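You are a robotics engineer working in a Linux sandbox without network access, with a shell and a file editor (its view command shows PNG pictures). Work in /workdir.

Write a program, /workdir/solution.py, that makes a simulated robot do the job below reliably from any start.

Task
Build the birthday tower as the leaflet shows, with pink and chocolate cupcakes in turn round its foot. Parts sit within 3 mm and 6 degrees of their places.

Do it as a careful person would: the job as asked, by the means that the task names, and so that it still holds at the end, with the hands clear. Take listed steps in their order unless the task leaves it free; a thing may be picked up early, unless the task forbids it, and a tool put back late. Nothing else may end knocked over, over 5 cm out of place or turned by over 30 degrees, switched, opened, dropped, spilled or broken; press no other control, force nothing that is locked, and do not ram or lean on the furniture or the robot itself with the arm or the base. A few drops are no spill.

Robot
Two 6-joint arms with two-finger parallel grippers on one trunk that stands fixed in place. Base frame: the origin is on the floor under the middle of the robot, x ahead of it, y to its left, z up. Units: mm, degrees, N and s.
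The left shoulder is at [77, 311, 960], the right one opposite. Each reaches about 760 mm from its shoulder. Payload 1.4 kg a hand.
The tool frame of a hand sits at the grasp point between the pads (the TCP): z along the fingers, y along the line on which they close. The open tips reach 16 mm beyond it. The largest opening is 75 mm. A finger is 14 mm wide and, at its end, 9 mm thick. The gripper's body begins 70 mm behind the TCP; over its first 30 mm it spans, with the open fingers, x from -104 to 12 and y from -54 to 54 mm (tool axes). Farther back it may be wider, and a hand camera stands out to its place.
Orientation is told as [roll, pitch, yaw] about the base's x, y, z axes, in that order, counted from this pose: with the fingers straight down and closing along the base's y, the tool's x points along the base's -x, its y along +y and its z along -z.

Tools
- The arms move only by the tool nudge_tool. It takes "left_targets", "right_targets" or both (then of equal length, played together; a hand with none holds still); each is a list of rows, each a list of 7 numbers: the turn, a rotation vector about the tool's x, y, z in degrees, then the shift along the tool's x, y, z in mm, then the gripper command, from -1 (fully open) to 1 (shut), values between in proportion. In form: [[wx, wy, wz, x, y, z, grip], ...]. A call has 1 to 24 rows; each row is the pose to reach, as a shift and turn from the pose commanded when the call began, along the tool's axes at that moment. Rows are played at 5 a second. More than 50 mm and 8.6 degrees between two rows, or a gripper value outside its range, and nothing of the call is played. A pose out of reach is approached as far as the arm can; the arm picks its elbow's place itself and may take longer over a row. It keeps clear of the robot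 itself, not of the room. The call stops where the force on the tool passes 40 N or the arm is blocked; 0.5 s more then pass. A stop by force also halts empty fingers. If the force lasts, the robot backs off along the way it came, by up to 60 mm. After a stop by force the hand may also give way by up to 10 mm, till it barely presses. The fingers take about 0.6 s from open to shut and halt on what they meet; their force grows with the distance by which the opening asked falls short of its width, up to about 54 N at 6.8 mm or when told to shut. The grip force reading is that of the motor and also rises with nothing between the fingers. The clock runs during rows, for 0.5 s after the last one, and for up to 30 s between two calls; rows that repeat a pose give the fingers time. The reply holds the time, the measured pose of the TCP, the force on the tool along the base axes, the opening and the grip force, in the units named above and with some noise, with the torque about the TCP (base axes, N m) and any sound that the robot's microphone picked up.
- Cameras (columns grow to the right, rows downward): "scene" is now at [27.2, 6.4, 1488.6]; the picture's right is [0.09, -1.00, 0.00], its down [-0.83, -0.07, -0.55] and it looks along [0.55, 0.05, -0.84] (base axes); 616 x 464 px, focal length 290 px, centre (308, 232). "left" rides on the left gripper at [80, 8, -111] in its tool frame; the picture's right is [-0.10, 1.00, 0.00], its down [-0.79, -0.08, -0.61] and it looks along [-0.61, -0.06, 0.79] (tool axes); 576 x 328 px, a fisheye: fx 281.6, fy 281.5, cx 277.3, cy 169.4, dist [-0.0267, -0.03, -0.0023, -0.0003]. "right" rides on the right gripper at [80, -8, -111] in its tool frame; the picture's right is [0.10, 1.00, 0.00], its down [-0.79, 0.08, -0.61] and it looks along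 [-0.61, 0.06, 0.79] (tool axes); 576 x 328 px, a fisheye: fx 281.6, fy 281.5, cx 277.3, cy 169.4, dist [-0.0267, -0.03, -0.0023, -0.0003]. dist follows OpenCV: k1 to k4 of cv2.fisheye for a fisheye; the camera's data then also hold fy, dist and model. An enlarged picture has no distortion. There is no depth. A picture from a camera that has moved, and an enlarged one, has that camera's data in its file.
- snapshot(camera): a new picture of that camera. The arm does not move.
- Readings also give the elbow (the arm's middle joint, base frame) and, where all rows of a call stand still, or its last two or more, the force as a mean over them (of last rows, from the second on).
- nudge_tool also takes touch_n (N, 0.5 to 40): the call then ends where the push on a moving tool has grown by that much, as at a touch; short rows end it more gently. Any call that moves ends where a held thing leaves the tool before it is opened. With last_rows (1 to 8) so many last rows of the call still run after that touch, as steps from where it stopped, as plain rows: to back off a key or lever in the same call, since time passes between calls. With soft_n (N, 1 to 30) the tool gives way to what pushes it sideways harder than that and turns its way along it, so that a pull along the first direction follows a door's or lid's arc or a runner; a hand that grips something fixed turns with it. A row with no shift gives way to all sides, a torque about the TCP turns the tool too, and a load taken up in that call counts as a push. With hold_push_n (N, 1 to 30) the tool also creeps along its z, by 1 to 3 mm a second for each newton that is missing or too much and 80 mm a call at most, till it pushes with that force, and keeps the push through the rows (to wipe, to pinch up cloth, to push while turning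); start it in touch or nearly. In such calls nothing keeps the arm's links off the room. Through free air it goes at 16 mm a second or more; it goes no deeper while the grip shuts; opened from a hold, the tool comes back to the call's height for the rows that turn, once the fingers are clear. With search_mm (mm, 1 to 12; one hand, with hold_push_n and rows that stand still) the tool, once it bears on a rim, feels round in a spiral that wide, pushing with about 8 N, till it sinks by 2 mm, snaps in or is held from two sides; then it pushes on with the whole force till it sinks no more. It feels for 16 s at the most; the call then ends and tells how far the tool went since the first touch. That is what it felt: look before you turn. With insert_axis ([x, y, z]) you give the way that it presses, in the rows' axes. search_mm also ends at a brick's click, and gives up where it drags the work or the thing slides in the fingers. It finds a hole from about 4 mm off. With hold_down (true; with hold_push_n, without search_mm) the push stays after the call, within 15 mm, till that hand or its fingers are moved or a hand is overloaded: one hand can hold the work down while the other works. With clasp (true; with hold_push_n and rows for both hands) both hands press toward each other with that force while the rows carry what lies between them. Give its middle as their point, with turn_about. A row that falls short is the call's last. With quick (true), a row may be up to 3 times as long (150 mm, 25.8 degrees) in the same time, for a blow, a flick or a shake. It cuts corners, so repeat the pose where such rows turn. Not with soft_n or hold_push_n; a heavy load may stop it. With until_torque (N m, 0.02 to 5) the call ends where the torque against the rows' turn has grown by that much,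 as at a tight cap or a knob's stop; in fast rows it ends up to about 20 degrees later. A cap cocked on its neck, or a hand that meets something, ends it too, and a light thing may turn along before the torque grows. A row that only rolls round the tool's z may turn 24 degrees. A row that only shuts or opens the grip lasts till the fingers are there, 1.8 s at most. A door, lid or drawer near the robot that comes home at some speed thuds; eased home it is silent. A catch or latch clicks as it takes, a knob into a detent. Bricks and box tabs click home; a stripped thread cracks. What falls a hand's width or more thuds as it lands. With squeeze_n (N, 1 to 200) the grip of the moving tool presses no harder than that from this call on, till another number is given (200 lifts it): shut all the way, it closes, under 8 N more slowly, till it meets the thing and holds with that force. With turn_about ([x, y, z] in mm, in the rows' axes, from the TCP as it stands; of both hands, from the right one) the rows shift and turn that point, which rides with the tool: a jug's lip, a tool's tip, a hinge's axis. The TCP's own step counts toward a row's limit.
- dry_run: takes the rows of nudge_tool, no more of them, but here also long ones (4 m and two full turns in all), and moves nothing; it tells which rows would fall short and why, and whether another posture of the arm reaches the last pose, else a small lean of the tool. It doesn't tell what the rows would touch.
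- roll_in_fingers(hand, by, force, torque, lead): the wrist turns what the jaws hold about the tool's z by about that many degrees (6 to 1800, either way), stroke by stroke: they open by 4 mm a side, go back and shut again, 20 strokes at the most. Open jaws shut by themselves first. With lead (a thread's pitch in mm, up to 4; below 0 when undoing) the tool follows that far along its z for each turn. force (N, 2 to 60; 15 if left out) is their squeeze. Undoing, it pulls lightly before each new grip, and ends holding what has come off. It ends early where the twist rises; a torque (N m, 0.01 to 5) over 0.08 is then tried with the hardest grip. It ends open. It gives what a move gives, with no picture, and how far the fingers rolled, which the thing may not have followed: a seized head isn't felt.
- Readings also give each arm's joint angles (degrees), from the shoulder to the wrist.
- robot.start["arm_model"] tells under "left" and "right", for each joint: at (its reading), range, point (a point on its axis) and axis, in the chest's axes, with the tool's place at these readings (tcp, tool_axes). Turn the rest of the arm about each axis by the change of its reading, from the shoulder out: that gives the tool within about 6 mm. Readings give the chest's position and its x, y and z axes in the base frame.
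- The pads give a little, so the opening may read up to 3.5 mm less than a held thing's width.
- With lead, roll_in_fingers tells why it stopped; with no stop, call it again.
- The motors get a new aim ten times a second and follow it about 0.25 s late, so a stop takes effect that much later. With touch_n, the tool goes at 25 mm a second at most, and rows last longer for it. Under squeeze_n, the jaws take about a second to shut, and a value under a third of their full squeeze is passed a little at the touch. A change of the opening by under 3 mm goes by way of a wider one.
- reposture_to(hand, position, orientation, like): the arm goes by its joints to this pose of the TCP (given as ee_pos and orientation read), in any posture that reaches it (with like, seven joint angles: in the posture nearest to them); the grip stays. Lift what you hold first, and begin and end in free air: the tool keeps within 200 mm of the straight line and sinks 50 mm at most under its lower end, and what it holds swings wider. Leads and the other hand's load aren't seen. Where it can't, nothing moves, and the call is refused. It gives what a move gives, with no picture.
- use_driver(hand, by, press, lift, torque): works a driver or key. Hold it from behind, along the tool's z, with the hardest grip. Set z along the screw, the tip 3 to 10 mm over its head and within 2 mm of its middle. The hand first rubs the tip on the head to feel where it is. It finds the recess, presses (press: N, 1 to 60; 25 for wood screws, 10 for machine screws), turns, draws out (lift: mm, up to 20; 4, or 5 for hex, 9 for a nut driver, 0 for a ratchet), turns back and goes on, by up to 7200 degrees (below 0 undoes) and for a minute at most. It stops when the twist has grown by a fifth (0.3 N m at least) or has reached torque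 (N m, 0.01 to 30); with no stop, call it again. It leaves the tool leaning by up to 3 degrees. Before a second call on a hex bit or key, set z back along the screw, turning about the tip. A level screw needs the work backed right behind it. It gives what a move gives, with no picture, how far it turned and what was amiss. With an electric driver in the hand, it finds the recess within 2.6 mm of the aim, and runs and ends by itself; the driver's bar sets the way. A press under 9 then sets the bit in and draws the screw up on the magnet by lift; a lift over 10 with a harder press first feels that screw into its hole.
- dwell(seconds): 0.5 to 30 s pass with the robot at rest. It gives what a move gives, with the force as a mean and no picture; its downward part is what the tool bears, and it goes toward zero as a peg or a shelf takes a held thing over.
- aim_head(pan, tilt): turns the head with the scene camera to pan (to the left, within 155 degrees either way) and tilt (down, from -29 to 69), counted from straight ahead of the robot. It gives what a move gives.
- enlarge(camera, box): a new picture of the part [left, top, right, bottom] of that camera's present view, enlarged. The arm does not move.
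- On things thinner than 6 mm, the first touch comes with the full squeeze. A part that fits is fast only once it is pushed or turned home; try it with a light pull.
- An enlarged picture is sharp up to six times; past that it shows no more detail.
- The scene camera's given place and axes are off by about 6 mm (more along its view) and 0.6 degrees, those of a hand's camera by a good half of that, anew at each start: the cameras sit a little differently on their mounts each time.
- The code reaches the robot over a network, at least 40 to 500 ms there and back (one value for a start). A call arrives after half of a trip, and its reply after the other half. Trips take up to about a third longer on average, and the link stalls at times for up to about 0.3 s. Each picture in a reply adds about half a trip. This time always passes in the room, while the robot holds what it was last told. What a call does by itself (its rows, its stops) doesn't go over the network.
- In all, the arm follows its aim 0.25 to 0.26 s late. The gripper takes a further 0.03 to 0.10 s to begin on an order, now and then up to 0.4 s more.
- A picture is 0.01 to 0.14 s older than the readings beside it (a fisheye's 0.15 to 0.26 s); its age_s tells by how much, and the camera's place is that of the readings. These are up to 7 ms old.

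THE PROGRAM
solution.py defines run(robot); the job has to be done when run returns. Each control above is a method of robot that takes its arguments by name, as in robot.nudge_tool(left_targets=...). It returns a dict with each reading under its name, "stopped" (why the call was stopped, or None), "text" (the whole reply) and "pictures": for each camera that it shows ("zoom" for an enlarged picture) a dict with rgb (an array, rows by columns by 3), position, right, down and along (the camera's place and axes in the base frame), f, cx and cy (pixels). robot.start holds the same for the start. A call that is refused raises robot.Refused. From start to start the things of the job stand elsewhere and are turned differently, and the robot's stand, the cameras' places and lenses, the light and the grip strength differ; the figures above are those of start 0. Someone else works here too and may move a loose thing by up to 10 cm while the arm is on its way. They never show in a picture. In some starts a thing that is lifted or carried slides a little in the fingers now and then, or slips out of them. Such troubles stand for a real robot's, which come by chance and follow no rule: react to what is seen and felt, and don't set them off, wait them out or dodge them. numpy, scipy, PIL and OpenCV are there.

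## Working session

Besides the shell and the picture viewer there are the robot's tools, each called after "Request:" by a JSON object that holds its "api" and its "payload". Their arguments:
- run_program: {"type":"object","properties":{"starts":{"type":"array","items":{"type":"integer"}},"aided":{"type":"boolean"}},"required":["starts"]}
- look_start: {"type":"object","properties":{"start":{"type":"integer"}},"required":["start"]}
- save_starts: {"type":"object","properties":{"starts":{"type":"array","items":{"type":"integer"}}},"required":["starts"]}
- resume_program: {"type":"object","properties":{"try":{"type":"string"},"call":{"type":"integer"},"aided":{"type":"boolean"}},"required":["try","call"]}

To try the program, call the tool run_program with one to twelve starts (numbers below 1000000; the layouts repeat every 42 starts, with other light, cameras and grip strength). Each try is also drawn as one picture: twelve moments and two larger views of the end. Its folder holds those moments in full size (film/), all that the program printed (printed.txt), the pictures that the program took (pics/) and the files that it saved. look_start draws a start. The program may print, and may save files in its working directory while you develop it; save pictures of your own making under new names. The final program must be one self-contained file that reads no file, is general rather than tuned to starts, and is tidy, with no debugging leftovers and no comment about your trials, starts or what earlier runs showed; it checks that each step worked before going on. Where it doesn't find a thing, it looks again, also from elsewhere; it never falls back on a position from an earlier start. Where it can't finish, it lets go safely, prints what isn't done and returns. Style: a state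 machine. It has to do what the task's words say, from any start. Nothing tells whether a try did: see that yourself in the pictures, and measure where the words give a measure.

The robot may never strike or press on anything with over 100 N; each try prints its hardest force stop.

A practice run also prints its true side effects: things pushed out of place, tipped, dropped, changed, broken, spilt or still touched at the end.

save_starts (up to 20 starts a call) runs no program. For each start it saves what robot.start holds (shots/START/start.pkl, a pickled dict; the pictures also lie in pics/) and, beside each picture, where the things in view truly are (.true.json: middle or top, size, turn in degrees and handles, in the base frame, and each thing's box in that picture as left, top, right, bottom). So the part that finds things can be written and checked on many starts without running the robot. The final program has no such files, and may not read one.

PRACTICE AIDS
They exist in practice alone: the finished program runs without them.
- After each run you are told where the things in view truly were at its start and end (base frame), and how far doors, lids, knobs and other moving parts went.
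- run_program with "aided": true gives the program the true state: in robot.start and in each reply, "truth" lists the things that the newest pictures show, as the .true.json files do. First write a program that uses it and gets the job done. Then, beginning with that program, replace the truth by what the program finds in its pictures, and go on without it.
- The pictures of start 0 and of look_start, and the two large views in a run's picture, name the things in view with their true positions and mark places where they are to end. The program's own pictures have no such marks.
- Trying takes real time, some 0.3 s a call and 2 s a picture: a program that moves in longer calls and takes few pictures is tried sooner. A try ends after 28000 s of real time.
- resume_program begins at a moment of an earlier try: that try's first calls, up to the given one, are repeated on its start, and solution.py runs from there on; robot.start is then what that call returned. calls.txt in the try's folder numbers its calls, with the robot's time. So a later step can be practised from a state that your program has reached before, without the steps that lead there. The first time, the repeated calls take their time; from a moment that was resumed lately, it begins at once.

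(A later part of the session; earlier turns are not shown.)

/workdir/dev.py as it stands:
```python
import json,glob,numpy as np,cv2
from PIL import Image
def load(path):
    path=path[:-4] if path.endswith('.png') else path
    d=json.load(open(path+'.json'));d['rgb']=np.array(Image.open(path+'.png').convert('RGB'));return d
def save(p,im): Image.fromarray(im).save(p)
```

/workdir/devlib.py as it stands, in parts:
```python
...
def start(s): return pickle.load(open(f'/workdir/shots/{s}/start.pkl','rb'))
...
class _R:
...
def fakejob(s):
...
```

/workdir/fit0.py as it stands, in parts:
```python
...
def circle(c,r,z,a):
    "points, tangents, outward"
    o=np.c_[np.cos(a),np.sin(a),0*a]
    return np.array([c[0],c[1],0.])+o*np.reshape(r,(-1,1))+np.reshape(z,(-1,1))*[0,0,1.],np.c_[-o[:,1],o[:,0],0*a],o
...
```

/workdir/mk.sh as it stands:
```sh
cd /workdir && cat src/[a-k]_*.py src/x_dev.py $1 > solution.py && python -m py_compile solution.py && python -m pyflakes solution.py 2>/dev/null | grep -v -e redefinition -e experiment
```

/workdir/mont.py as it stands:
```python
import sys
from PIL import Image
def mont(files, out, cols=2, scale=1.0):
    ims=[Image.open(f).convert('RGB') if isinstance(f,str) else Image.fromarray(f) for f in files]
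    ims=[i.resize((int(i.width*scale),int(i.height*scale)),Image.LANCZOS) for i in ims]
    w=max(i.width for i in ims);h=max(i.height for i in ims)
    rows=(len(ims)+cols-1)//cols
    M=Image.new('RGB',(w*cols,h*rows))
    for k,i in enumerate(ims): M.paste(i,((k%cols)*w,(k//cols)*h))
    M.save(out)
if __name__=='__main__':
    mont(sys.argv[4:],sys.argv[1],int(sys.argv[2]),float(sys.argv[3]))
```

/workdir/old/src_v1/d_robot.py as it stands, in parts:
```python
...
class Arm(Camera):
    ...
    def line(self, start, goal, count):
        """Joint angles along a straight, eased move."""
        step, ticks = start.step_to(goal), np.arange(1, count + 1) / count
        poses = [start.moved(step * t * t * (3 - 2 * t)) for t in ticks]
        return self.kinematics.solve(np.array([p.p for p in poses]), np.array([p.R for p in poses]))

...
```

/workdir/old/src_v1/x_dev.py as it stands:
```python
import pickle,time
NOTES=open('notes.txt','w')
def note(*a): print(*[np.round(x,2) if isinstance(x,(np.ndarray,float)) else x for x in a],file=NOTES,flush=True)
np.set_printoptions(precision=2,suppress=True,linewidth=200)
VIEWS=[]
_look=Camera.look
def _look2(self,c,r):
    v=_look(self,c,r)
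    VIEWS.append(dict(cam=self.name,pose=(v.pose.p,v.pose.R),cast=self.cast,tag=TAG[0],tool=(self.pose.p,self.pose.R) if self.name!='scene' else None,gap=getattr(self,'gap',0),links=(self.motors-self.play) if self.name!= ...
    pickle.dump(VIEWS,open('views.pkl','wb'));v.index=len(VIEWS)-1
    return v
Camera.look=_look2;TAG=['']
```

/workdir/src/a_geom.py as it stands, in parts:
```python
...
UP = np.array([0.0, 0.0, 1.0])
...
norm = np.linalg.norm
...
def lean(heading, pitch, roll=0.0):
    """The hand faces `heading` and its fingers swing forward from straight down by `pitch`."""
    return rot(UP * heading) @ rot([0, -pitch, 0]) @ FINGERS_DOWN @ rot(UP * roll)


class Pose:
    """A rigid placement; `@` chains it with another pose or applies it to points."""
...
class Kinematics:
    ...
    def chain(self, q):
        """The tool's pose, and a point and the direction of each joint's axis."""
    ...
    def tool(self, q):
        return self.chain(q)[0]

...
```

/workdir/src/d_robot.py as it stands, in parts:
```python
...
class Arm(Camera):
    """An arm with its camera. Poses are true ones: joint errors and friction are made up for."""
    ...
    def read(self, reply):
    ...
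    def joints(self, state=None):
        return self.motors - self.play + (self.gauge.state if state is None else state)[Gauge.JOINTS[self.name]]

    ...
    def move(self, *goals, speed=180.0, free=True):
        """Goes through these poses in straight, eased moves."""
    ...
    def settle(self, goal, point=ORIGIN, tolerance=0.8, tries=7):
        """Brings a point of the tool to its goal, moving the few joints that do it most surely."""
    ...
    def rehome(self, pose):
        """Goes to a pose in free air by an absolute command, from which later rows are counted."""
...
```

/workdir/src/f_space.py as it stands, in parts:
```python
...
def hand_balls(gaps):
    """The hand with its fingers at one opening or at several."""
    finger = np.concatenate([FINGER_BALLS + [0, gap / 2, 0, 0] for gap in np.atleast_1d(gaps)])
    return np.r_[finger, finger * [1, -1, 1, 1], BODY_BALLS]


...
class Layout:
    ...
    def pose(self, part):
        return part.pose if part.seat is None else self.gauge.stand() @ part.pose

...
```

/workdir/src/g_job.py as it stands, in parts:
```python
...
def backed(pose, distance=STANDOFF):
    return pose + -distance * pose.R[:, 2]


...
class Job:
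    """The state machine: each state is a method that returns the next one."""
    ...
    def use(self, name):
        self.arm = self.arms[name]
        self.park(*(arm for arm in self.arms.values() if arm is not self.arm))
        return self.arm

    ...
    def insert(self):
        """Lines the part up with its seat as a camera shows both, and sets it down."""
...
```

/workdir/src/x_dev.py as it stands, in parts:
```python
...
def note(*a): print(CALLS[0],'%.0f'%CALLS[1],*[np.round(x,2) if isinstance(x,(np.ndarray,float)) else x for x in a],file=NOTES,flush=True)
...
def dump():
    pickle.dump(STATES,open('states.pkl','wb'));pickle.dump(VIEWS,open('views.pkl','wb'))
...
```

View /workdir/tmp/o.png

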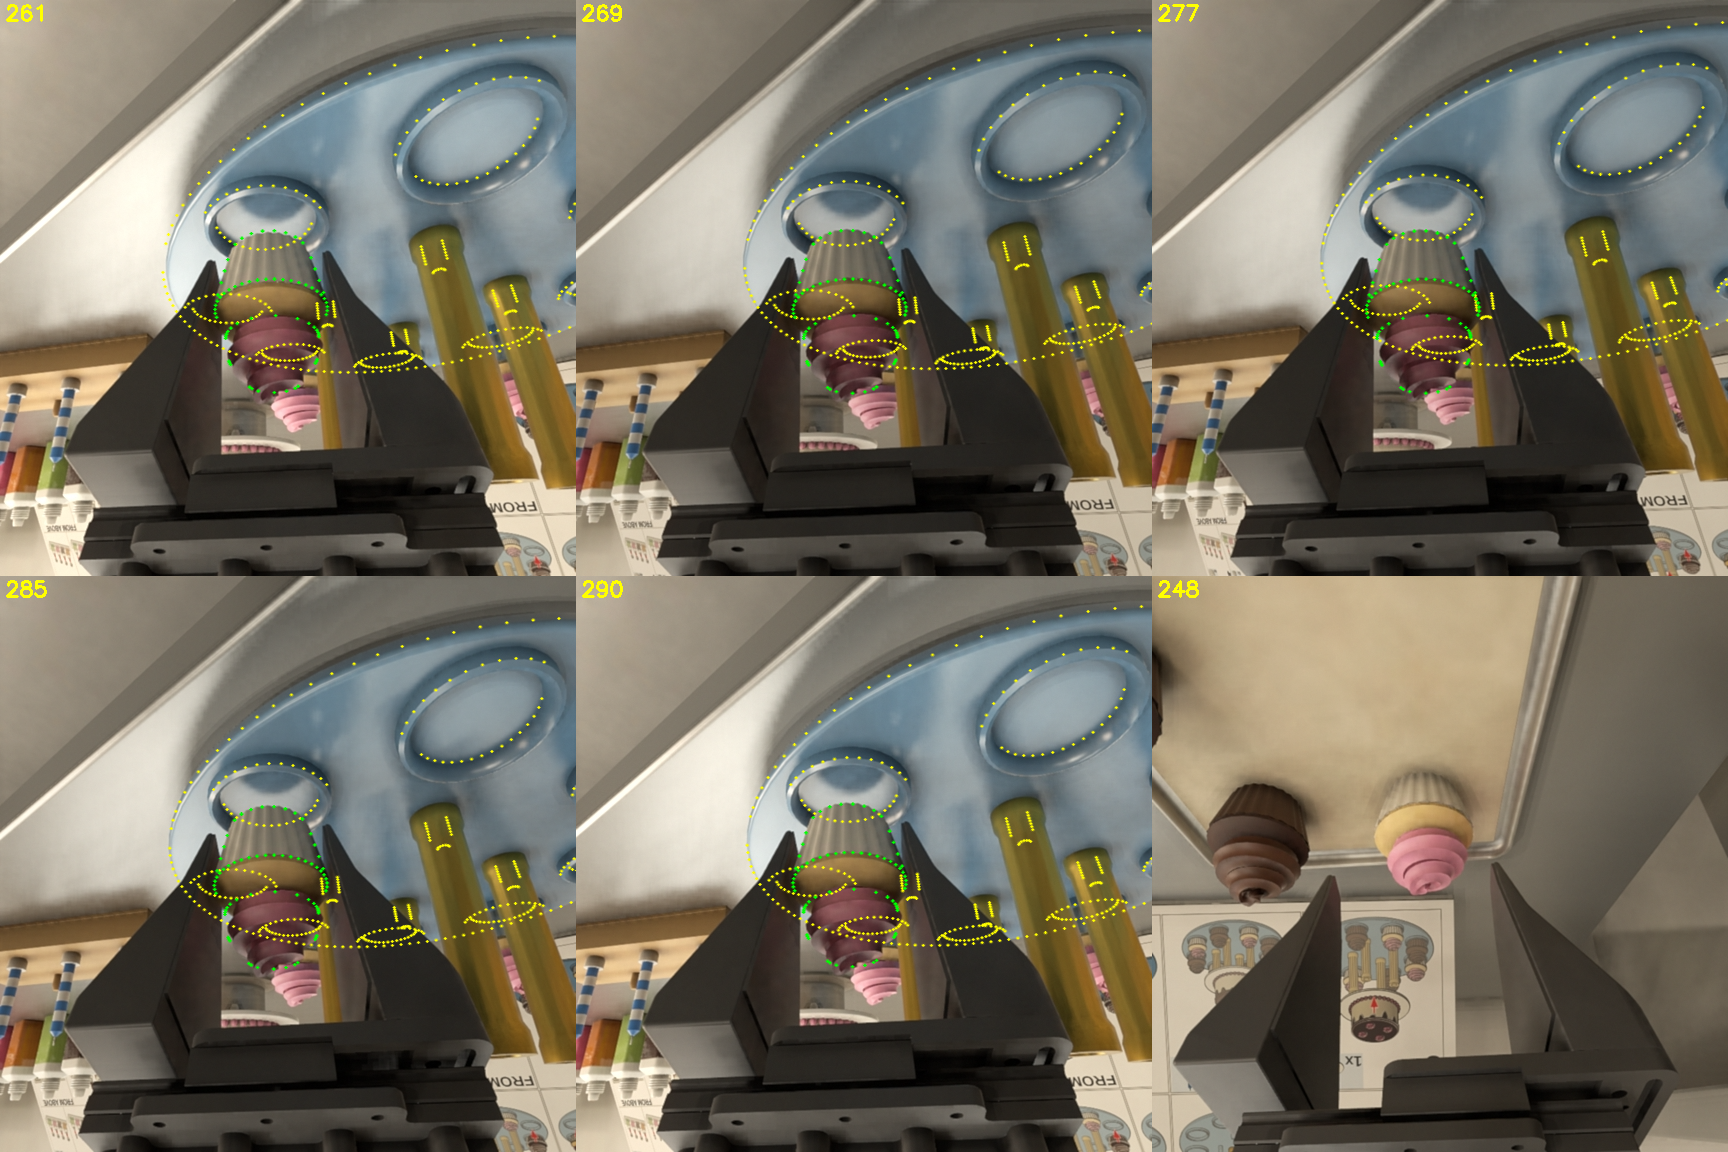

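```bash
cd /workdir; export OMP_NUM_THREADS=1; cat > tmp/t.py <<'E'
import sys;sys.path.insert(0,'/workdir')
from devlib import *
import re,collections
R=pickle.load(open('runs/032_start2/dry.pkl','rb'))
print(collections.Counter(re.sub(r'-?[\d.]+','#',r[3])[:200] for r in R).most_common(8))
E
python tmp/t.py; sed -n '/^245 /,/^295 /p' runs/031_start12/notes.txt | grep -v STATE | cut -c1-130 | head -30
```

```text
[('every row is in reach', 381), ("left hand would fall short: row # (row #: the arm would meet the robot's body; short by # mm and # degrees; no clear posture reaches the last pose from here; it does with the tool turned by [#, #, #] ", 96), ("left hand would fall short: row # (row #: the arm would meet the robot's body; short by # mm and # degrees; no clear posture reaches the last pose from here)", 15), ("left hand would fall short: row # (row #: the arm would meet the robot's body; short by # mm and # degrees; another posture of the arm reaches the last pose)", 8)]
245 451 stand left 0.91 [-0.17  0.02  1.11 -0.23 -0.13 -0.22]
245 451 plan pink cupcake [641.64 289.21 744.  ] 0 5.6 25.0
248 458 part 0.79 [ 0.93 -1.26  0.57 -0.04 -0.02  0.03]
256 470   settle 7 [ 1.79 -1.77  0.99] [ 2.59 -0.11  4.66] [ 0.3  -0.86  0.58]
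257 472 gap 39.2 [ 5.05 -0.16  6.95  0.29 -1.34  0.6 ]
261 483 held 0.89 [-0.63 -0.18 -0.62 -0.03 -0.34  0.07] 38.9
261 483 in hand [ 0.04 -0.22  0.92 -0.14 -0.32 -0.05]
261 483 stand left 0.85 [0.45 1.47 0.3  0.06 0.09 0.43]
261 483 seat [ 2.83 -1.32 17.3 ] 0.36
266 490   settle 4 [ 1.01  1.4  -1.2 ] [-0.18 -0.02 -0.18] [-0.17  0.14 -0.69]
267 491 insert [ 1.38 -0.98  5.23] [ 0.21  0.25 -0.07]
269 493 held 0.93 [-0.07 -0.04  0.01  0.03 -0.15  0.01] 38.9
269 493 in hand [-0.   -0.04  0.04 -0.11 -0.11 -0.02]
269 493 stand left 0.82 [-0.7  -0.38  0.72  0.17  0.12  0.13]
269 493 seat [ 3.34 -1.27 17.49] 0.61
274 499   settle 4 [-1.19  0.31 -1.96] [-0.16 -0.44  0.33] [ 0.01 -0.16 -0.56]
275 501 insert [ 1.21 -2.06  5.15] [ 0.37  0.33 -0.12]
277 502 held 0.91 [-0.03 -0.03  0.12  0.03  0.17  0.02] 38.9
277 502 in hand [-0.03 -0.01 -0.04  0.08  0.16 -0.04]
277 502 stand left 0.85 [-0.58 -0.29  0.05  0.28  0.18  0.26]
277 502 seat [ 3.2  -3.61 19.4 ] 0.76
282 510   settle 4 [-3.02  1.85 -4.61] [ 0.08 -0.2  -0.62] [-0.29 -0.34 -0.34]
283 512 insert [-0.38 -0.05  5.11] [ 0.05  0.09 -0.16]
285 513 held 0.89 [-0.07  0.05  0.05  0.01 -0.03  0.02] 38.9
285 513 in hand [ 0.05  0.03  0.02 -0.02 -0.02 -0.02]
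285 513 stand left 0.84 [-0.47 -0.07  0.32  0.2   0.13  0.19]
285 513 seat [ 0.38 -0.91 17.38] 0.27
287 516   settle 1 [-0.79  1.36 -2.67] [-0.1   0.13  1.1 ] [-0.29  0.1   0.49]
288 518 insert [ 1.76 -1.72  4.94] [-0.17  0.03  0.34]
290 519 held 0.91 [-0.05 -0.07  0.01 -0.02  0.07  0.05] 38.9
```

```bash
cd /workdir; export OMP_NUM_THREADS=1; cat > tmp/t.py <<'E'
import sys;sys.path.insert(0,'/workdir')
from devlib import *
import re
import matplotlib;matplotlib.use('Agg');import matplotlib.pyplot as plt
R=pickle.load(open('runs/032_start2/dry.pkl','rb'))
q=np.array([r[0] for r in R]);bad=np.array(['short' in r[3] for r in R]);P=[Pose(r[1],r[2]) for r in R]
j=Job(_R(start(2)));k=j.arms['left'].kinematics;print(k.base,k.points,k.limits)
cam=np.array([p@[88,0,-122] for p in P])-k.base*[1,1,0]
f,ax=plt.subplots(2,2,figsize=(14,11));ax=ax.ravel();c=np.where(bad,'r','g')
ax[0].scatter(q[:,2],q[:,3],c=c,s=12);ax[1].scatter(norm(cam[:,:2],axis=1),cam[:,2],c=c,s=12);ax[2].scatter(q[:,2],q[:,1],c=c,s=12);ax[3].scatter(cam[:,1],cam[:,0],c=c,s=12)
plt.tight_layout();plt.savefig('tmp/o.png',dpi=80)
for qq in ([5.22,-20.88,163.63,4.1,100.16,15.26],[2.01,-33.1,159.17,20.39,98.69,13.87],[-12.91,-13.47,160.2,-1.71,86.58,-6.72],[7.99,-11.75,159.61,-3.08,90.28,2.53]):
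    t=k.tool(np.array(qq));print(t.p,t@[88,0,-122]-k.base*[1,1,0])
E
python tmp/t.py
```

```text
Traceback (most recent call last):
  File "/workdir/tmp/t.py", line 4, in <module>
    import matplotlib;matplotlib.use('Agg');import matplotlib.pyplot as plt
    ^^^^^^^^^^^^^^^^^
ModuleNotFoundError: No module named 'matplotlib'
```

```bash
cd /workdir; export OMP_NUM_THREADS=1; cat >> devlib.py <<'E'
def scatter(x,y,c,W=600,H=450):
    im=np.full((H,W,3),255,'u1');x=np.array(x,float);y=np.array(y,float)
    fx=lambda v:int(50+(v-x.min())/(np.ptp(x)+1e-9)*(W-70));fy=lambda v:int(H-30-(v-y.min())/(np.ptp(y)+1e-9)*(H-50))
    for t in np.linspace(0,1,6):
        a=x.min()+t*np.ptp(x);b=y.min()+t*np.ptp(y)
        cv2.line(im,(fx(a),0),(fx(a),H-25),(220,)*3);cv2.line(im,(45,fy(b)),(W,fy(b)),(220,)*3)
        cv2.putText(im,'%.3g'%a if abs(a)<100 else '%.0f'%a,(fx(a)-15,H-8),0,0.4,(0,0,0));cv2.putText(im,'%.3g'%b if abs(b)<100 else '%.0f'%b,(2,fy(b)+4),0,0.4,(0,0,0))
    for a,b,k in zip(x,y,c):cv2.circle(im,(fx(a),fy(b)),3,[(0,160,0),(255,0,0),(0,0,255),(0,0,0),(255,140,0)][int(k)],-1)
    return im
E
cat > tmp/t.py <<'E'
import sys;sys.path.insert(0,'/workdir')
from devlib import *
R=pickle.load(open('runs/032_start2/dry.pkl','rb'))
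q=np.array([r[0] for r in R]);bad=np.array(['short' in r[3] for r in R]);P=[Pose(r[1],r[2]) for r in R]
j=Job(_R(start(2)));k=j.arms['left'].kinematics;print(k.base,k.points,k.limits)
cam=np.array([p@[88,0,-122] for p in P])-k.base*[1,1,0]
mont([scatter(q[:,2],q[:,3],bad),scatter(norm(cam[:,:2],axis=1),cam[:,2],bad),scatter(q[:,2],q[:,1],bad),scatter(cam[:,1],cam[:,0],bad)],'tmp/o.png',2)
for qq in ([5.22,-20.88,163.63,4.1,100.16,15.26],[2.01,-33.1,159.17,20.39,98.69,13.87],[-12.91,-13.47,160.2,-1.71,86.58,-6.72],[7.99,-11.75,159.61,-3.08,90.28,2.53]):
    t=k.tool(np.array(qq));print(t.p,t@[88,0,-122]-k.base*[1,1,0])
E
python tmp/t.py
```

```text
Traceback (most recent call last):
  File "/workdir/tmp/t.py", line 5, in <module>
    j=Job(_R(start(2)));k=j.arms['left'].kinematics;print(k.base,k.points,k.limits)
          ^^
NameError: name '_R' is not defined. Did you mean: 'R'?
```

```bash
cd /workdir; export OMP_NUM_THREADS=1; sed -i 's/j=Job(_R(start(2)))/j,_=fakejob(2)/' tmp/t.py; python tmp/t.py
```

```text
[ 60.2 300.  919. ] [[  60.2   300.    919.  ]
 [  80.25  300.    959.9 ]
 [  80.21  300.   1223.9 ]
 [ 325.28  300.   1283.87]
 [ 325.24  300.   1209.92]
 [ 325.24  300.   1209.92]] [[-148.  173.]
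 [ -88.  118.]
 [   2.  175.]
 [ -88.   88.]
 [   2.  178.]
 [-118.  118.]]
[278.41 298.09 823.87] [ 80.22 -33.8  874.57]
[266.75 307.48 861.62] [ 69.17 -27.01 912.28]
[300.07 350.1  822.7 ] [ 98.44  35.69 871.88]
[307.63 264.15 821.11] [106.02 -20.52 870.06]
```

View /workdir/tmp/o.png

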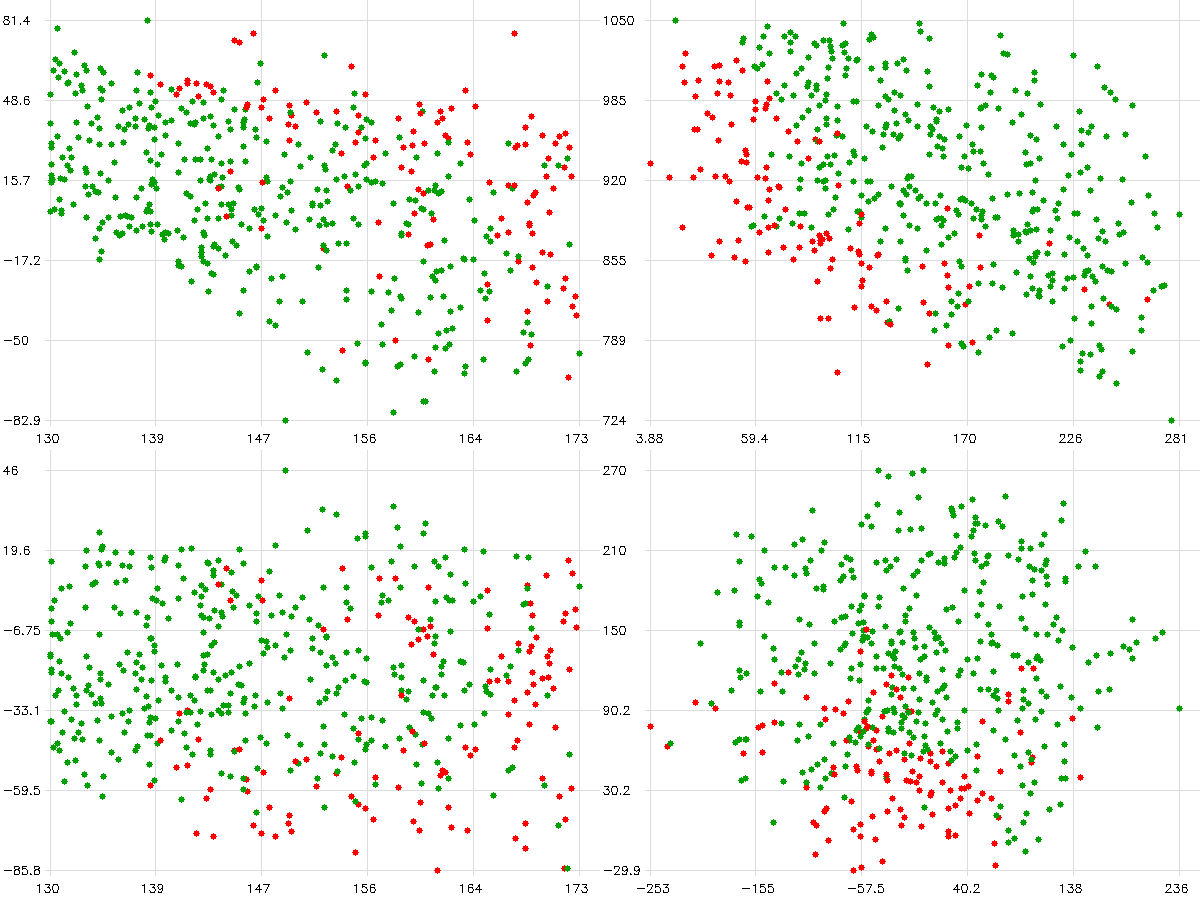

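```bash
cd /workdir; export OMP_NUM_THREADS=1; cat > tmp/t.py <<'E'
import sys;sys.path.insert(0,'/workdir')
from devlib import *
R=pickle.load(open('runs/032_start2/dry.pkl','rb'))
q=np.array([r[0] for r in R]);bad=np.array(['short' in r[3] for r in R]);P=[Pose(r[1],r[2]) for r in R]
j,_=fakejob(2);k=j.arms['left'].kinematics
cam=np.array([p@[88,0,-122] for p in P])
def seg(p,a,b):
    t=np.clip((p-a)@(b-a)/((b-a)@(b-a)),0,1);return norm(p-a-t*(b-a))
up=np.array([seg(c,*k.chain(x)[1][1:3]) for c,x in zip(cam,q)])
hb=hand_balls(75);low=[]
m=up>75
mont([scatter(cam[:,0],cam[:,2],bad),scatter(up,cam[:,2],bad),scatter(cam[m,0],cam[m,2],bad[m]),scatter(cam[m,1],cam[m,0],(bad*1+2*((cam[:,2]>880)&~bad))[m])],'tmp/o.png',2)
E
python tmp/t.py
```

```text
(no output)
```

View /workdir/tmp/o.png

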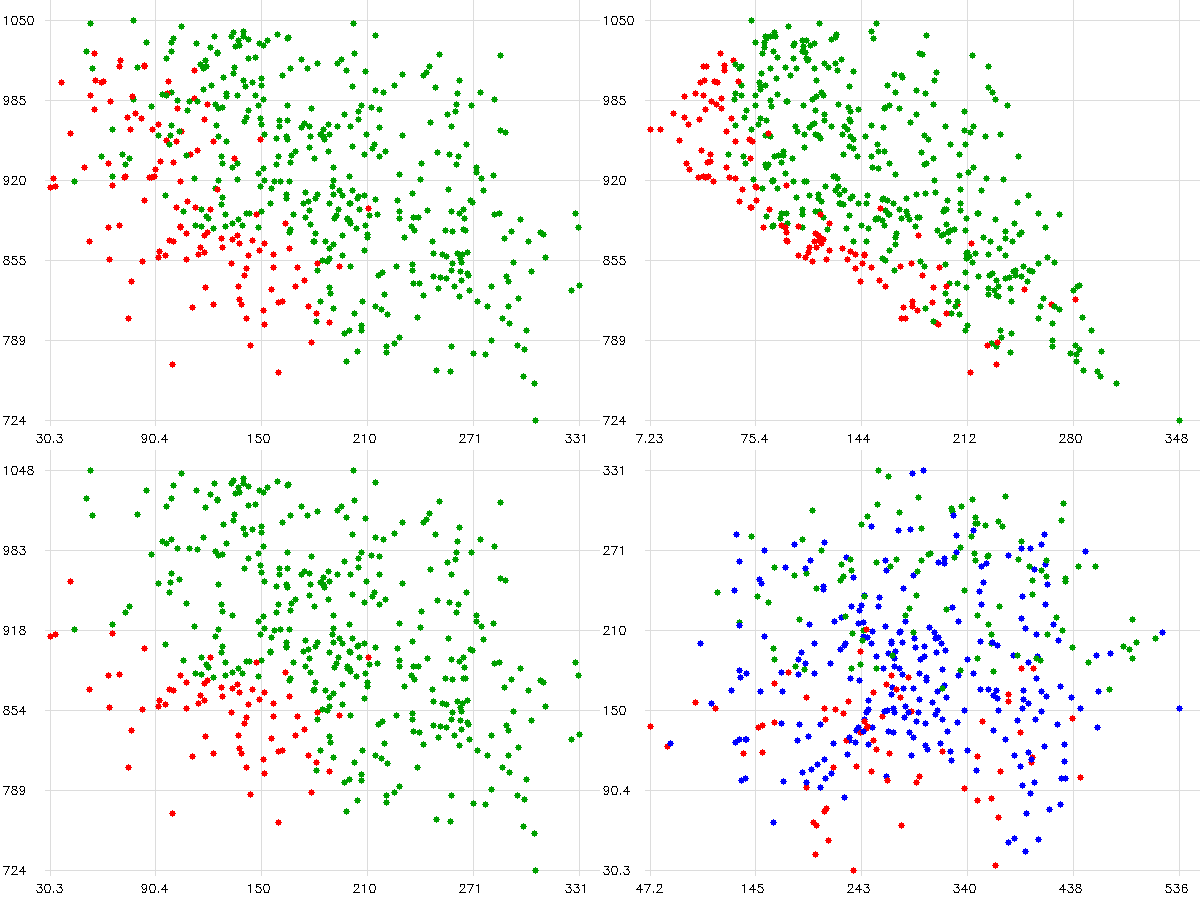

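```bash
cd /workdir; export OMP_NUM_THREADS=1; cat > tmp/t.py <<'E'
import sys,re,glob,numpy as np
np.set_printoptions(precision=1,suppress=True,linewidth=200)
def arr(l):return [np.array(x.split(),float) for x in re.findall(r'\[([^\]]*)\]',l)]
rows=[];N=[]
for d in sorted(glob.glob('runs/031*')):
    for l in open(d+'/notes.txt'):
        w=l.split()
        if w[2]=='plan':p=arr(l)[0];k=w[3]
        if w[2]=='settle':n=int(w[3]);e0,e1=arr(l)[:2];N.append((n,np.linalg.norm(e1),np.linalg.norm(e0)))
        if w[2]=='gap':
            g=arr(l)[0][:3];r=np.hypot(p[0]-60,abs(p[1])-300);rows.append((r,n,*e0,*e1,*(g-e1),k[0] in 'pc' and k[:3] not in('pil','can')))
R=np.array(rows);R=R[R[:,0].argsort()]
for lo,hi in ((200,400),(400,500),(500,560),(560,700)):
  for soft in (0,1):
    m=(R[:,0]>lo)&(R[:,0]<=hi)&(R[:,-1]==soft)
    if m.any():print(lo,soft,m.sum(),'n',R[m,1].mean().round(1),'e0',R[m,2:5].mean(0),R[m,2:5].std(0),'e1',R[m,5:8].std(0),'drift',R[m,8:11].mean(0),R[m,8:11].std(0))
print(R[R[:,0]>540])
N=np.array(N);print(np.bincount(N[:,0].astype(int)),np.sort(N[:,1])[-15:])
E
python tmp/t.py
```

```text
200 0 49 n 1.0 e0 [-0.2 -0.2 -0.1] [1.4 0.8 1.1] e1 [0.5 0.4 0.6] drift [-0.5 -0.1 -0.1] [1.3 0.5 0.9]
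200 1 20 n 1.0 e0 [-0.8  0.4 -0.3] [1.1 0.7 0.9] e1 [0.6 0.4 0.5] drift [-0.7  0.   0. ] [1.6 0.5 0.6]
400 0 19 n 1.4 e0 [-0.9 -0.2 -0.9] [0.9 0.9 0.8] e1 [0.6 0.5 0.7] drift [-0.1  0.1  0.4] [1.  0.5 0.8]
400 1 28 n 1.1 e0 [-0.8  0.4 -0.9] [1.1 1.1 0.9] e1 [0.5 0.4 0.7] drift [-0.8 -0.  -0.2] [1.4 0.5 0.5]
500 1 12 n 1.4 e0 [-0.8  0.4 -0.8] [0.9 1.1 1.5] e1 [0.4 0.4 0.6] drift [-0.6  0.1 -0.2] [1.5 0.5 0.8]
560 1 19 n 1.9 e0 [-0.1 -0.2 -1. ] [1.5 1.  1.5] e1 [1.1 0.4 1.5] drift [ 0.1 -0.3  0.1] [1.4 0.9 1. ]
[[543.2   0.   -0.1   0.3  -1.3  -0.1   0.3  -1.3  -2.1   0.1  -0.2   1. ]
 [547.5   0.   -0.4   0.4  -0.6  -0.4   0.4  -0.6  -2.1   0.8  -1.    1. ]
 [551.6   4.   -2.3   0.6   3.7  -0.5   0.1  -1.    1.1   0.1  -0.1   1. ]
 [557.9   5.    0.5   3.3   0.2   0.7   0.3  -0.6  -0.9   0.   -1.4   1. ]
 [563.    2.    1.   -1.1  -1.6  -0.6   0.3   1.2  -0.1  -0.4  -0.4   1. ]
 [564.9   1.   -1.1   0.3  -1.7   1.1  -0.2   0.5   0.4  -0.3   0.5   1. ]
 [565.6   1.   -3.    1.3  -0.1   0.4  -0.1   0.7   0.1  -3.3  -0.2   1. ]
 [567.8   1.   -2.5   0.7  -1.   -0.7  -0.3  -0.5   3.5  -0.8   0.9   1. ]
 [572.6   4.    2.1  -0.7  -0.7  -1.   -0.1  -0.7   1.6   0.3   1.7   1. ]
 [578.5   3.    2.2  -1.8  -0.1  -0.4   0.1  -1.   -2.6  -0.   -2.8   1. ]
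 [581.7   2.    0.    1.9   0.9   0.4   0.    0.1   1.1   0.4   0.4   1. ]
 [581.7   7.    1.8  -1.8   1.    2.6  -0.1   4.7   2.5  -0.1   2.3   1. ]
 [582.    0.   -0.6   0.6   0.1  -0.6   0.6   0.1  -0.2  -0.2  -0.1   1. ]
 [585.1   1.    2.   -0.3  -0.    0.2   0.   -0.5  -0.5   0.4  -0.2   1. ]
 [588.9   7.    0.1  -0.3  -3.6  -3.2   0.2  -3.7   0.    0.1  -0.    1. ]
 [602.9   0.    0.7  -0.2   0.4   0.7  -0.2   0.4  -0.7  -2.   -0.7   1. ]
 [603.4   1.   -0.7  -1.5  -1.5  -0.3  -0.6   0.3  -0.1   0.8   0.2   1. ]
 [627.9   1.    1.2   0.4   0.1   0.1   0.4  -0.7  -1.7  -0.2  -0.5   1. ]
 [632.4   0.   -0.   -0.8  -0.9  -0.   -0.8  -0.9  -0.3   0.5  -0.6   1. ]
 [636.8   1.   -0.6  -0.6  -1.8  -0.5   0.3   0.1   0.2   0.5   0.8   1. ]
 [641.    3.   -2.3   1.3  -5.3   0.8   0.1   1.    0.8  -0.3   1.1   1. ]
 [643.    2.   -1.6  -1.1  -2.4   0.4   0.   -0.1  -1.2   0.   -0.8   1. ]
 [643.1   0.   -0.1  -0.9   0.1  -0.1  -0.9   0.1  -0.3  -0.2  -0.1   1. ]]
[ 65 128  77  42  20  18   7  34] [ 2.2  2.2  2.2  2.3  2.6  2.6  2.9  2.9  2.9  3.4  4.4  4.6  4.9  5.3 11.8]
```

```bash
cd /workdir; export OMP_NUM_THREADS=1; cat > src/x_t.py <<'E'
def experiment(job):
    a=job.arms['left'];job.arm=a;rng=np.random.default_rng(1)
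    a.rehome(Pose([500,311,950],lean(0,25)))
    f=Arm.follow
    def follow(self,path,free=True):
        q0=self.joints();m0=self.motors.copy();f(self,path,free);q1=self.joints();p1=self.pose.p;m1=self.motors.copy()
        self.read(job.robot.dwell(seconds=1.0))
        note('    want',path[-1]-q0,'got',q1-q0,'creep',self.motors-m1,self.pose.p-p1,'lead',self.kinematics.joints(self.command)-self.motors,'sag',self.sag)
    Arm.follow=follow
    for i in range(10):
        g=Pose([rng.uniform(600,660),rng.uniform(250,350),850],lean(rng.uniform(-10,10),25))
        a.move(backed(g)+UP*20);a.move(backed(g,12),g,speed=70);a.settle(g,tolerance=0.7)
E
sh mk.sh src/x_t.py
```

```text
(no output)
```

Request:
{"api": "run_program", "payload": {"starts": [12]}}

```text
start 12: the program crashed; ended at 31 s after 19 calls; force stops 0; side effects: none; picture: runs/033_start12/film.png
truly, at the start (base frame, mm): blue tower stand middle [515.0, 13.0, 759.0], turned -93.0 degrees; pink cupcake middle [401.0, 309.0, 769.0], turned -20.0 degrees; chocolate cupcake middle [414.0, 220.0, 769.0], turned 46.0 degrees; pink cupcake middle [490.0, 218.0, 769.0], turned 93.0 degrees; chocolate cupcake middle [492.0, 296.0, 769.0], turned 140.0 degrees; pink cupcake middle [568.0, 309.0, 769.0], turned -97.0 degrees; chocolate cupcake middle [563.0, 192.0, 769.0], turned -164.0 degrees; pink cupcake middle [644.0, 293.0, 769.0], turned -79.0 degrees; chocolate cupcake middle [642.0, 215.0, 769.0], turned -32.0 degrees; gold pillar middle [497.0, -224.0, 809.0], turned -116.0 degrees; striped candle middle [452.0, -202.0, 786.0], turned -116.0 degrees; gold pillar middle [476.0, -267.0, 809.0], turned -116.0 degrees; striped candle middle [431.0, -246.0, 786.0], turned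 -116.0 degrees; gold pillar middle [456.0, -310.0, 809.0], turned -116.0 degrees; striped candle middle [411.0, -289.0, 786.0], turned -116.0 degrees; gold pillar middle [435.0, -354.0, 809.0], turned -116.0 degrees
truly, at the end (base frame, mm): blue tower stand middle [515.0, 13.0, 759.0], turned -93.0 degrees; pink cupcake middle [401.0, 309.0, 769.0], turned -20.0 degrees; chocolate cupcake middle [414.0, 220.0, 769.0], turned 46.0 degrees; pink cupcake middle [490.0, 218.0, 769.0], turned 93.0 degrees; chocolate cupcake middle [492.0, 296.0, 769.0], turned 140.0 degrees; pink cupcake middle [568.0, 309.0, 769.0], turned -97.0 degrees; chocolate cupcake middle [563.0, 192.0, 769.0], turned -164.0 degrees; pink cupcake middle [644.0, 293.0, 769.0], turned -79.0 degrees; chocolate cupcake middle [642.0, 215.0, 769.0], turned -32.0 degrees; gold pillar middle [497.0, -224.0, 809.0], turned -116.0 degrees; striped candle middle [452.0, -202.0, 786.0], turned -116.0 degrees; gold pillar middle [476.0, -267.0, 809.0], turned -116.0 degrees; striped candle middle [431.0, -246.0, 786.0], turned -116.0 degrees; gold pillar middle [456.0, -310.0, 809.0], turned -116.0 degrees; striped candle middle [411.0, -289.0, 786.0], turned -116.0 degrees; gold pillar middle [435.0, -354.0, 809.0], turned -116.0 degrees
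Traceback (most recent call last):
  File "solution.py", line 1648, in run
    if 'experiment' in globals():experiment(JOB[0])
                                 ~~~~~~~~~~^^^^^^^^
  File "solution.py", line 1664, in experiment
    a.move(backed(g)+UP*20);a.move(backed(g,12),g,speed=70);a.settle(g,tolerance=0.7)
    ~~~~~~^^^^^^^^^^^^^^^^^
  File "solution.py", line 803, in move
    raise Setback(f'the {self.name} arm cannot reach there')
<run_path>.Setback: the left arm cannot reach there
```

```bash
cd /workdir; cut -d' ' -f3- runs/033_start12/notes.txt | tr -s ' ' | sed 's/\[ /[/g; s/-0\. /0 /g; s/0\. /0 /g' | head -64
```

```text
 want [-3.87 35.69 -51.34 16.52 -4.87 -9.59] got [-3.87 36.59 -52.63 16.97 -4.96 -9.64] creep [-0.05 0.26 -0.64 0.59 -0.04 0.02] [-0.7 0.32 0.4 ] lead [-0.19 -0.44 1.31 -0.54 -0.32 -0.31] sag [0 -0.45 0.64 -0.22 0.05 0.02]
 want [0.55 5.94 3.2 -9.45 0.34 0.5 ] got [0.51 5.6 3.34 -9.64 0.55 0.46] creep [0.07 -0.04 0.19 -0.18 0.13 0.07] [0.03 -0.41 -0.88] lead [0.21 0.65 -0.41 -0.36 0.16 0.32] sag [0.02 -0.28 0.52 -0.13 -0.06 0.04]
 want [0 0 0.28 0 -0.22 0 ] got [0 -0.1 1.11 0.03 -0.42 0 ] creep [0 0.06 -0.14 0.08 0 0 ] [-0.17 -0.01 0.16] lead [0.1 -0.18 0.45 -0.38 -0.31 0.12] sag [0.02 -0.28 0.11 -0.13 0.04 0.04]
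 want [0 0 -0.51 -0.36 0.2 0 ] got [0 -0.02 -1.95 0.01 0.36 0 ] creep [0 0.06 -0.09 0.03 0 0 ] [0.2 0.02 0.47] lead [0.05 -0.26 1.02 -1.17 0.33 0.06] sag [0.02 -0.28 0.83 -0.38 -0.04 0.04]
 want [0 0 1.57 -0.42 0 0.48] got [0 0.29 2.97 -1.14 0.14 0.88] creep [-0.01 -0.05 0.1 -0.05 0 -0.01] [-0.2 -0.02 -0.49] lead [-0.05 -0.56 -0.05 -0.12 -0.17 -0.02] sag [0.02 -0.28 0.13 -0.02 -0.04 -0.16]
 want [0 -1.02 0 -0.28 -0.28 -0.8 ] got [0 -1.11 0.32 -0.79 -0.48 -0.86] creep [-0.02 0.22 -0.43 0.33 -0.09 -0.03] [0.3 -0.21 0.47] lead [0.09 -1.13 0.24 -0.34 -0.2 -0.4 ] sag [0.02 -0.23 0.13 0.23 0.06 -0.13]
 want [0 0 0 0.3 0.27 0 ] got [0 -0.33 0.46 0.95 0.67 -0.08] creep [0 0.06 -0.14 0.08 0 0 ] [-0.18 -0.01 0.12] lead [0 0.14 -0.29 0 0.11 -0.05] sag [0.02 -0.23 0.13 -0.09 -0.14 -0.13]
 want [0 0 0.2 -1.16 -0.43 0 ] got [0 0 0.65 -1.14 -0.83 -0.1 ] creep [-0.01 0.01 -0.04 0.03 0 -0.01] [0 -0.01 0 ] lead [0.09 -0.24 0.34 -0.64 -0.18 -0.02] sag [0.02 -0.23 -0.09 -0.1 0.06 -0.13]
 want [0 0 -0.46 0 0.46 0.3 ] got [0 -0.26 -1.07 0 0.55 0 ] creep [-0.06 0.12 -0.3 0.19 -0.04 0.13] [0.76 0 1.39] lead [0.02 -0.03 0.2 -0.29 0.45 0.4 ] sag [0.02 -0.23 0.21 -0.1 0.01 0.03]
 settle 14 [-0.82 -0.71 -1.8 ] [-3.49 -0.73 -7.39] [-0.39 1.63 -0.01]
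Traceback (most recent call last):
File "solution.py", line 1648, in run
 if 'experiment' in globals():experiment(JOB[0])
 ~~~~~~~~~~^^^^^^^^
File "solution.py", line 1664, in experiment
 a.move(backed(g)+UP*20);a.move(backed(g,12),g,speed=70);a.settle(g,tolerance=0.7)
 ~~~~~~^^^^^^^^^^^^^^^^^
File "solution.py", line 803, in move
 raise Setback(f'the {self.name} arm cannot reach there')
left arm cannot reach there
```

```bash
cd /workdir; export OMP_NUM_THREADS=1; cat > src/x_t.py <<'E'
def experiment(job):
    a=job.arms['left'];job.arm=a;rng=np.random.default_rng(1);LOG=[]
    a.rehome(Pose([500,311,950],lean(0,25)))
    f=Arm.follow
    J=lambda:np.array(job.robot.last['left_joint angles'])[[0,1,3,4,5,6]]
    def follow(self,path,free=True):
        q0=self.joints();m0=self.motors.copy();j0=J();f(self,path,free);q1=self.joints();p1=self.pose.p;m1=self.motors.copy();j1=J();r1=self.reading
        r=job.robot.dwell(seconds=1.0);self.read(r)
        LOG.append(dict(want=path[-1]-q0,m0=m0,m1=m1,m2=self.motors.copy(),j0=j0,j1=j1,j2=J(),aim=self.kinematics.joints(self.command),r1=(r1.p,r1.R),r2=(self.reading.p,self.reading.R),n=len(path),text=r['text']))
    Arm.follow=follow
    for i in range(14):
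        g=Pose([rng.uniform(590,640) if i<8 else rng.uniform(400,550),rng.uniform(250,350),830],lean(rng.uniform(-10,10),25))
        a.move(backed(g));a.move(backed(g,12),g,speed=70);a.settle(g,tolerance=0.7)
    pickle.dump(LOG,open('log.pkl','wb'))
E
sh mk.sh src/x_t.py
```

```text
(no output)
```

Request:
{"api": "run_program", "payload": {"starts": [12]}}

```text
start 12: the program ran to its end; ended at 269 s after 171 calls; force stops 0; side effects: none; picture: runs/034_start12/film.png
truly, at the start (base frame, mm): blue tower stand middle [515.0, 13.0, 759.0], turned -93.0 degrees; pink cupcake middle [401.0, 309.0, 769.0], turned -20.0 degrees; chocolate cupcake middle [414.0, 220.0, 769.0], turned 46.0 degrees; pink cupcake middle [490.0, 218.0, 769.0], turned 93.0 degrees; chocolate cupcake middle [492.0, 296.0, 769.0], turned 140.0 degrees; pink cupcake middle [568.0, 309.0, 769.0], turned -97.0 degrees; chocolate cupcake middle [563.0, 192.0, 769.0], turned -164.0 degrees; pink cupcake middle [644.0, 293.0, 769.0], turned -79.0 degrees; chocolate cupcake middle [642.0, 215.0, 769.0], turned -32.0 degrees; gold pillar middle [497.0, -224.0, 809.0], turned -116.0 degrees; striped candle middle [452.0, -202.0, 786.0], turned -116.0 degrees; gold pillar middle [476.0, -267.0, 809.0], turned -116.0 degrees; striped candle middle [431.0, -246.0, 786.0], turned -116.0 degrees; gold pillar middle [456.0, -310.0, 809.0], turned -116.0 degrees; striped candle middle [411.0, -289.0, 786.0], turned -116.0 degrees; gold pillar middle [435.0, -354.0, 809.0], turned -116.0 degrees
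truly, at the end (base frame, mm): blue tower stand middle [515.0, 13.0, 759.0], turned -93.0 degrees; pink cupcake middle [401.0, 309.0, 769.0], turned -20.0 degrees; chocolate cupcake middle [414.0, 220.0, 769.0], turned 46.0 degrees; pink cupcake middle [490.0, 218.0, 769.0], turned 93.0 degrees; chocolate cupcake middle [492.0, 296.0, 769.0], turned 140.0 degrees; pink cupcake middle [568.0, 309.0, 769.0], turned -97.0 degrees; chocolate cupcake middle [563.0, 192.0, 769.0], turned -164.0 degrees; pink cupcake middle [644.0, 293.0, 769.0], turned -79.0 degrees; chocolate cupcake middle [642.0, 215.0, 769.0], turned -32.0 degrees; gold pillar middle [497.0, -224.0, 809.0], turned -116.0 degrees; striped candle middle [452.0, -202.0, 786.0], turned -116.0 degrees; gold pillar middle [476.0, -267.0, 809.0], turned -116.0 degrees; striped candle middle [431.0, -246.0, 786.0], turned -116.0 degrees; gold pillar middle [456.0, -310.0, 809.0], turned -116.0 degrees; striped candle middle [411.0, -289.0, 786.0], turned -116.0 degrees; gold pillar middle [435.0, -354.0, 809.0], turned -116.0 degrees
```

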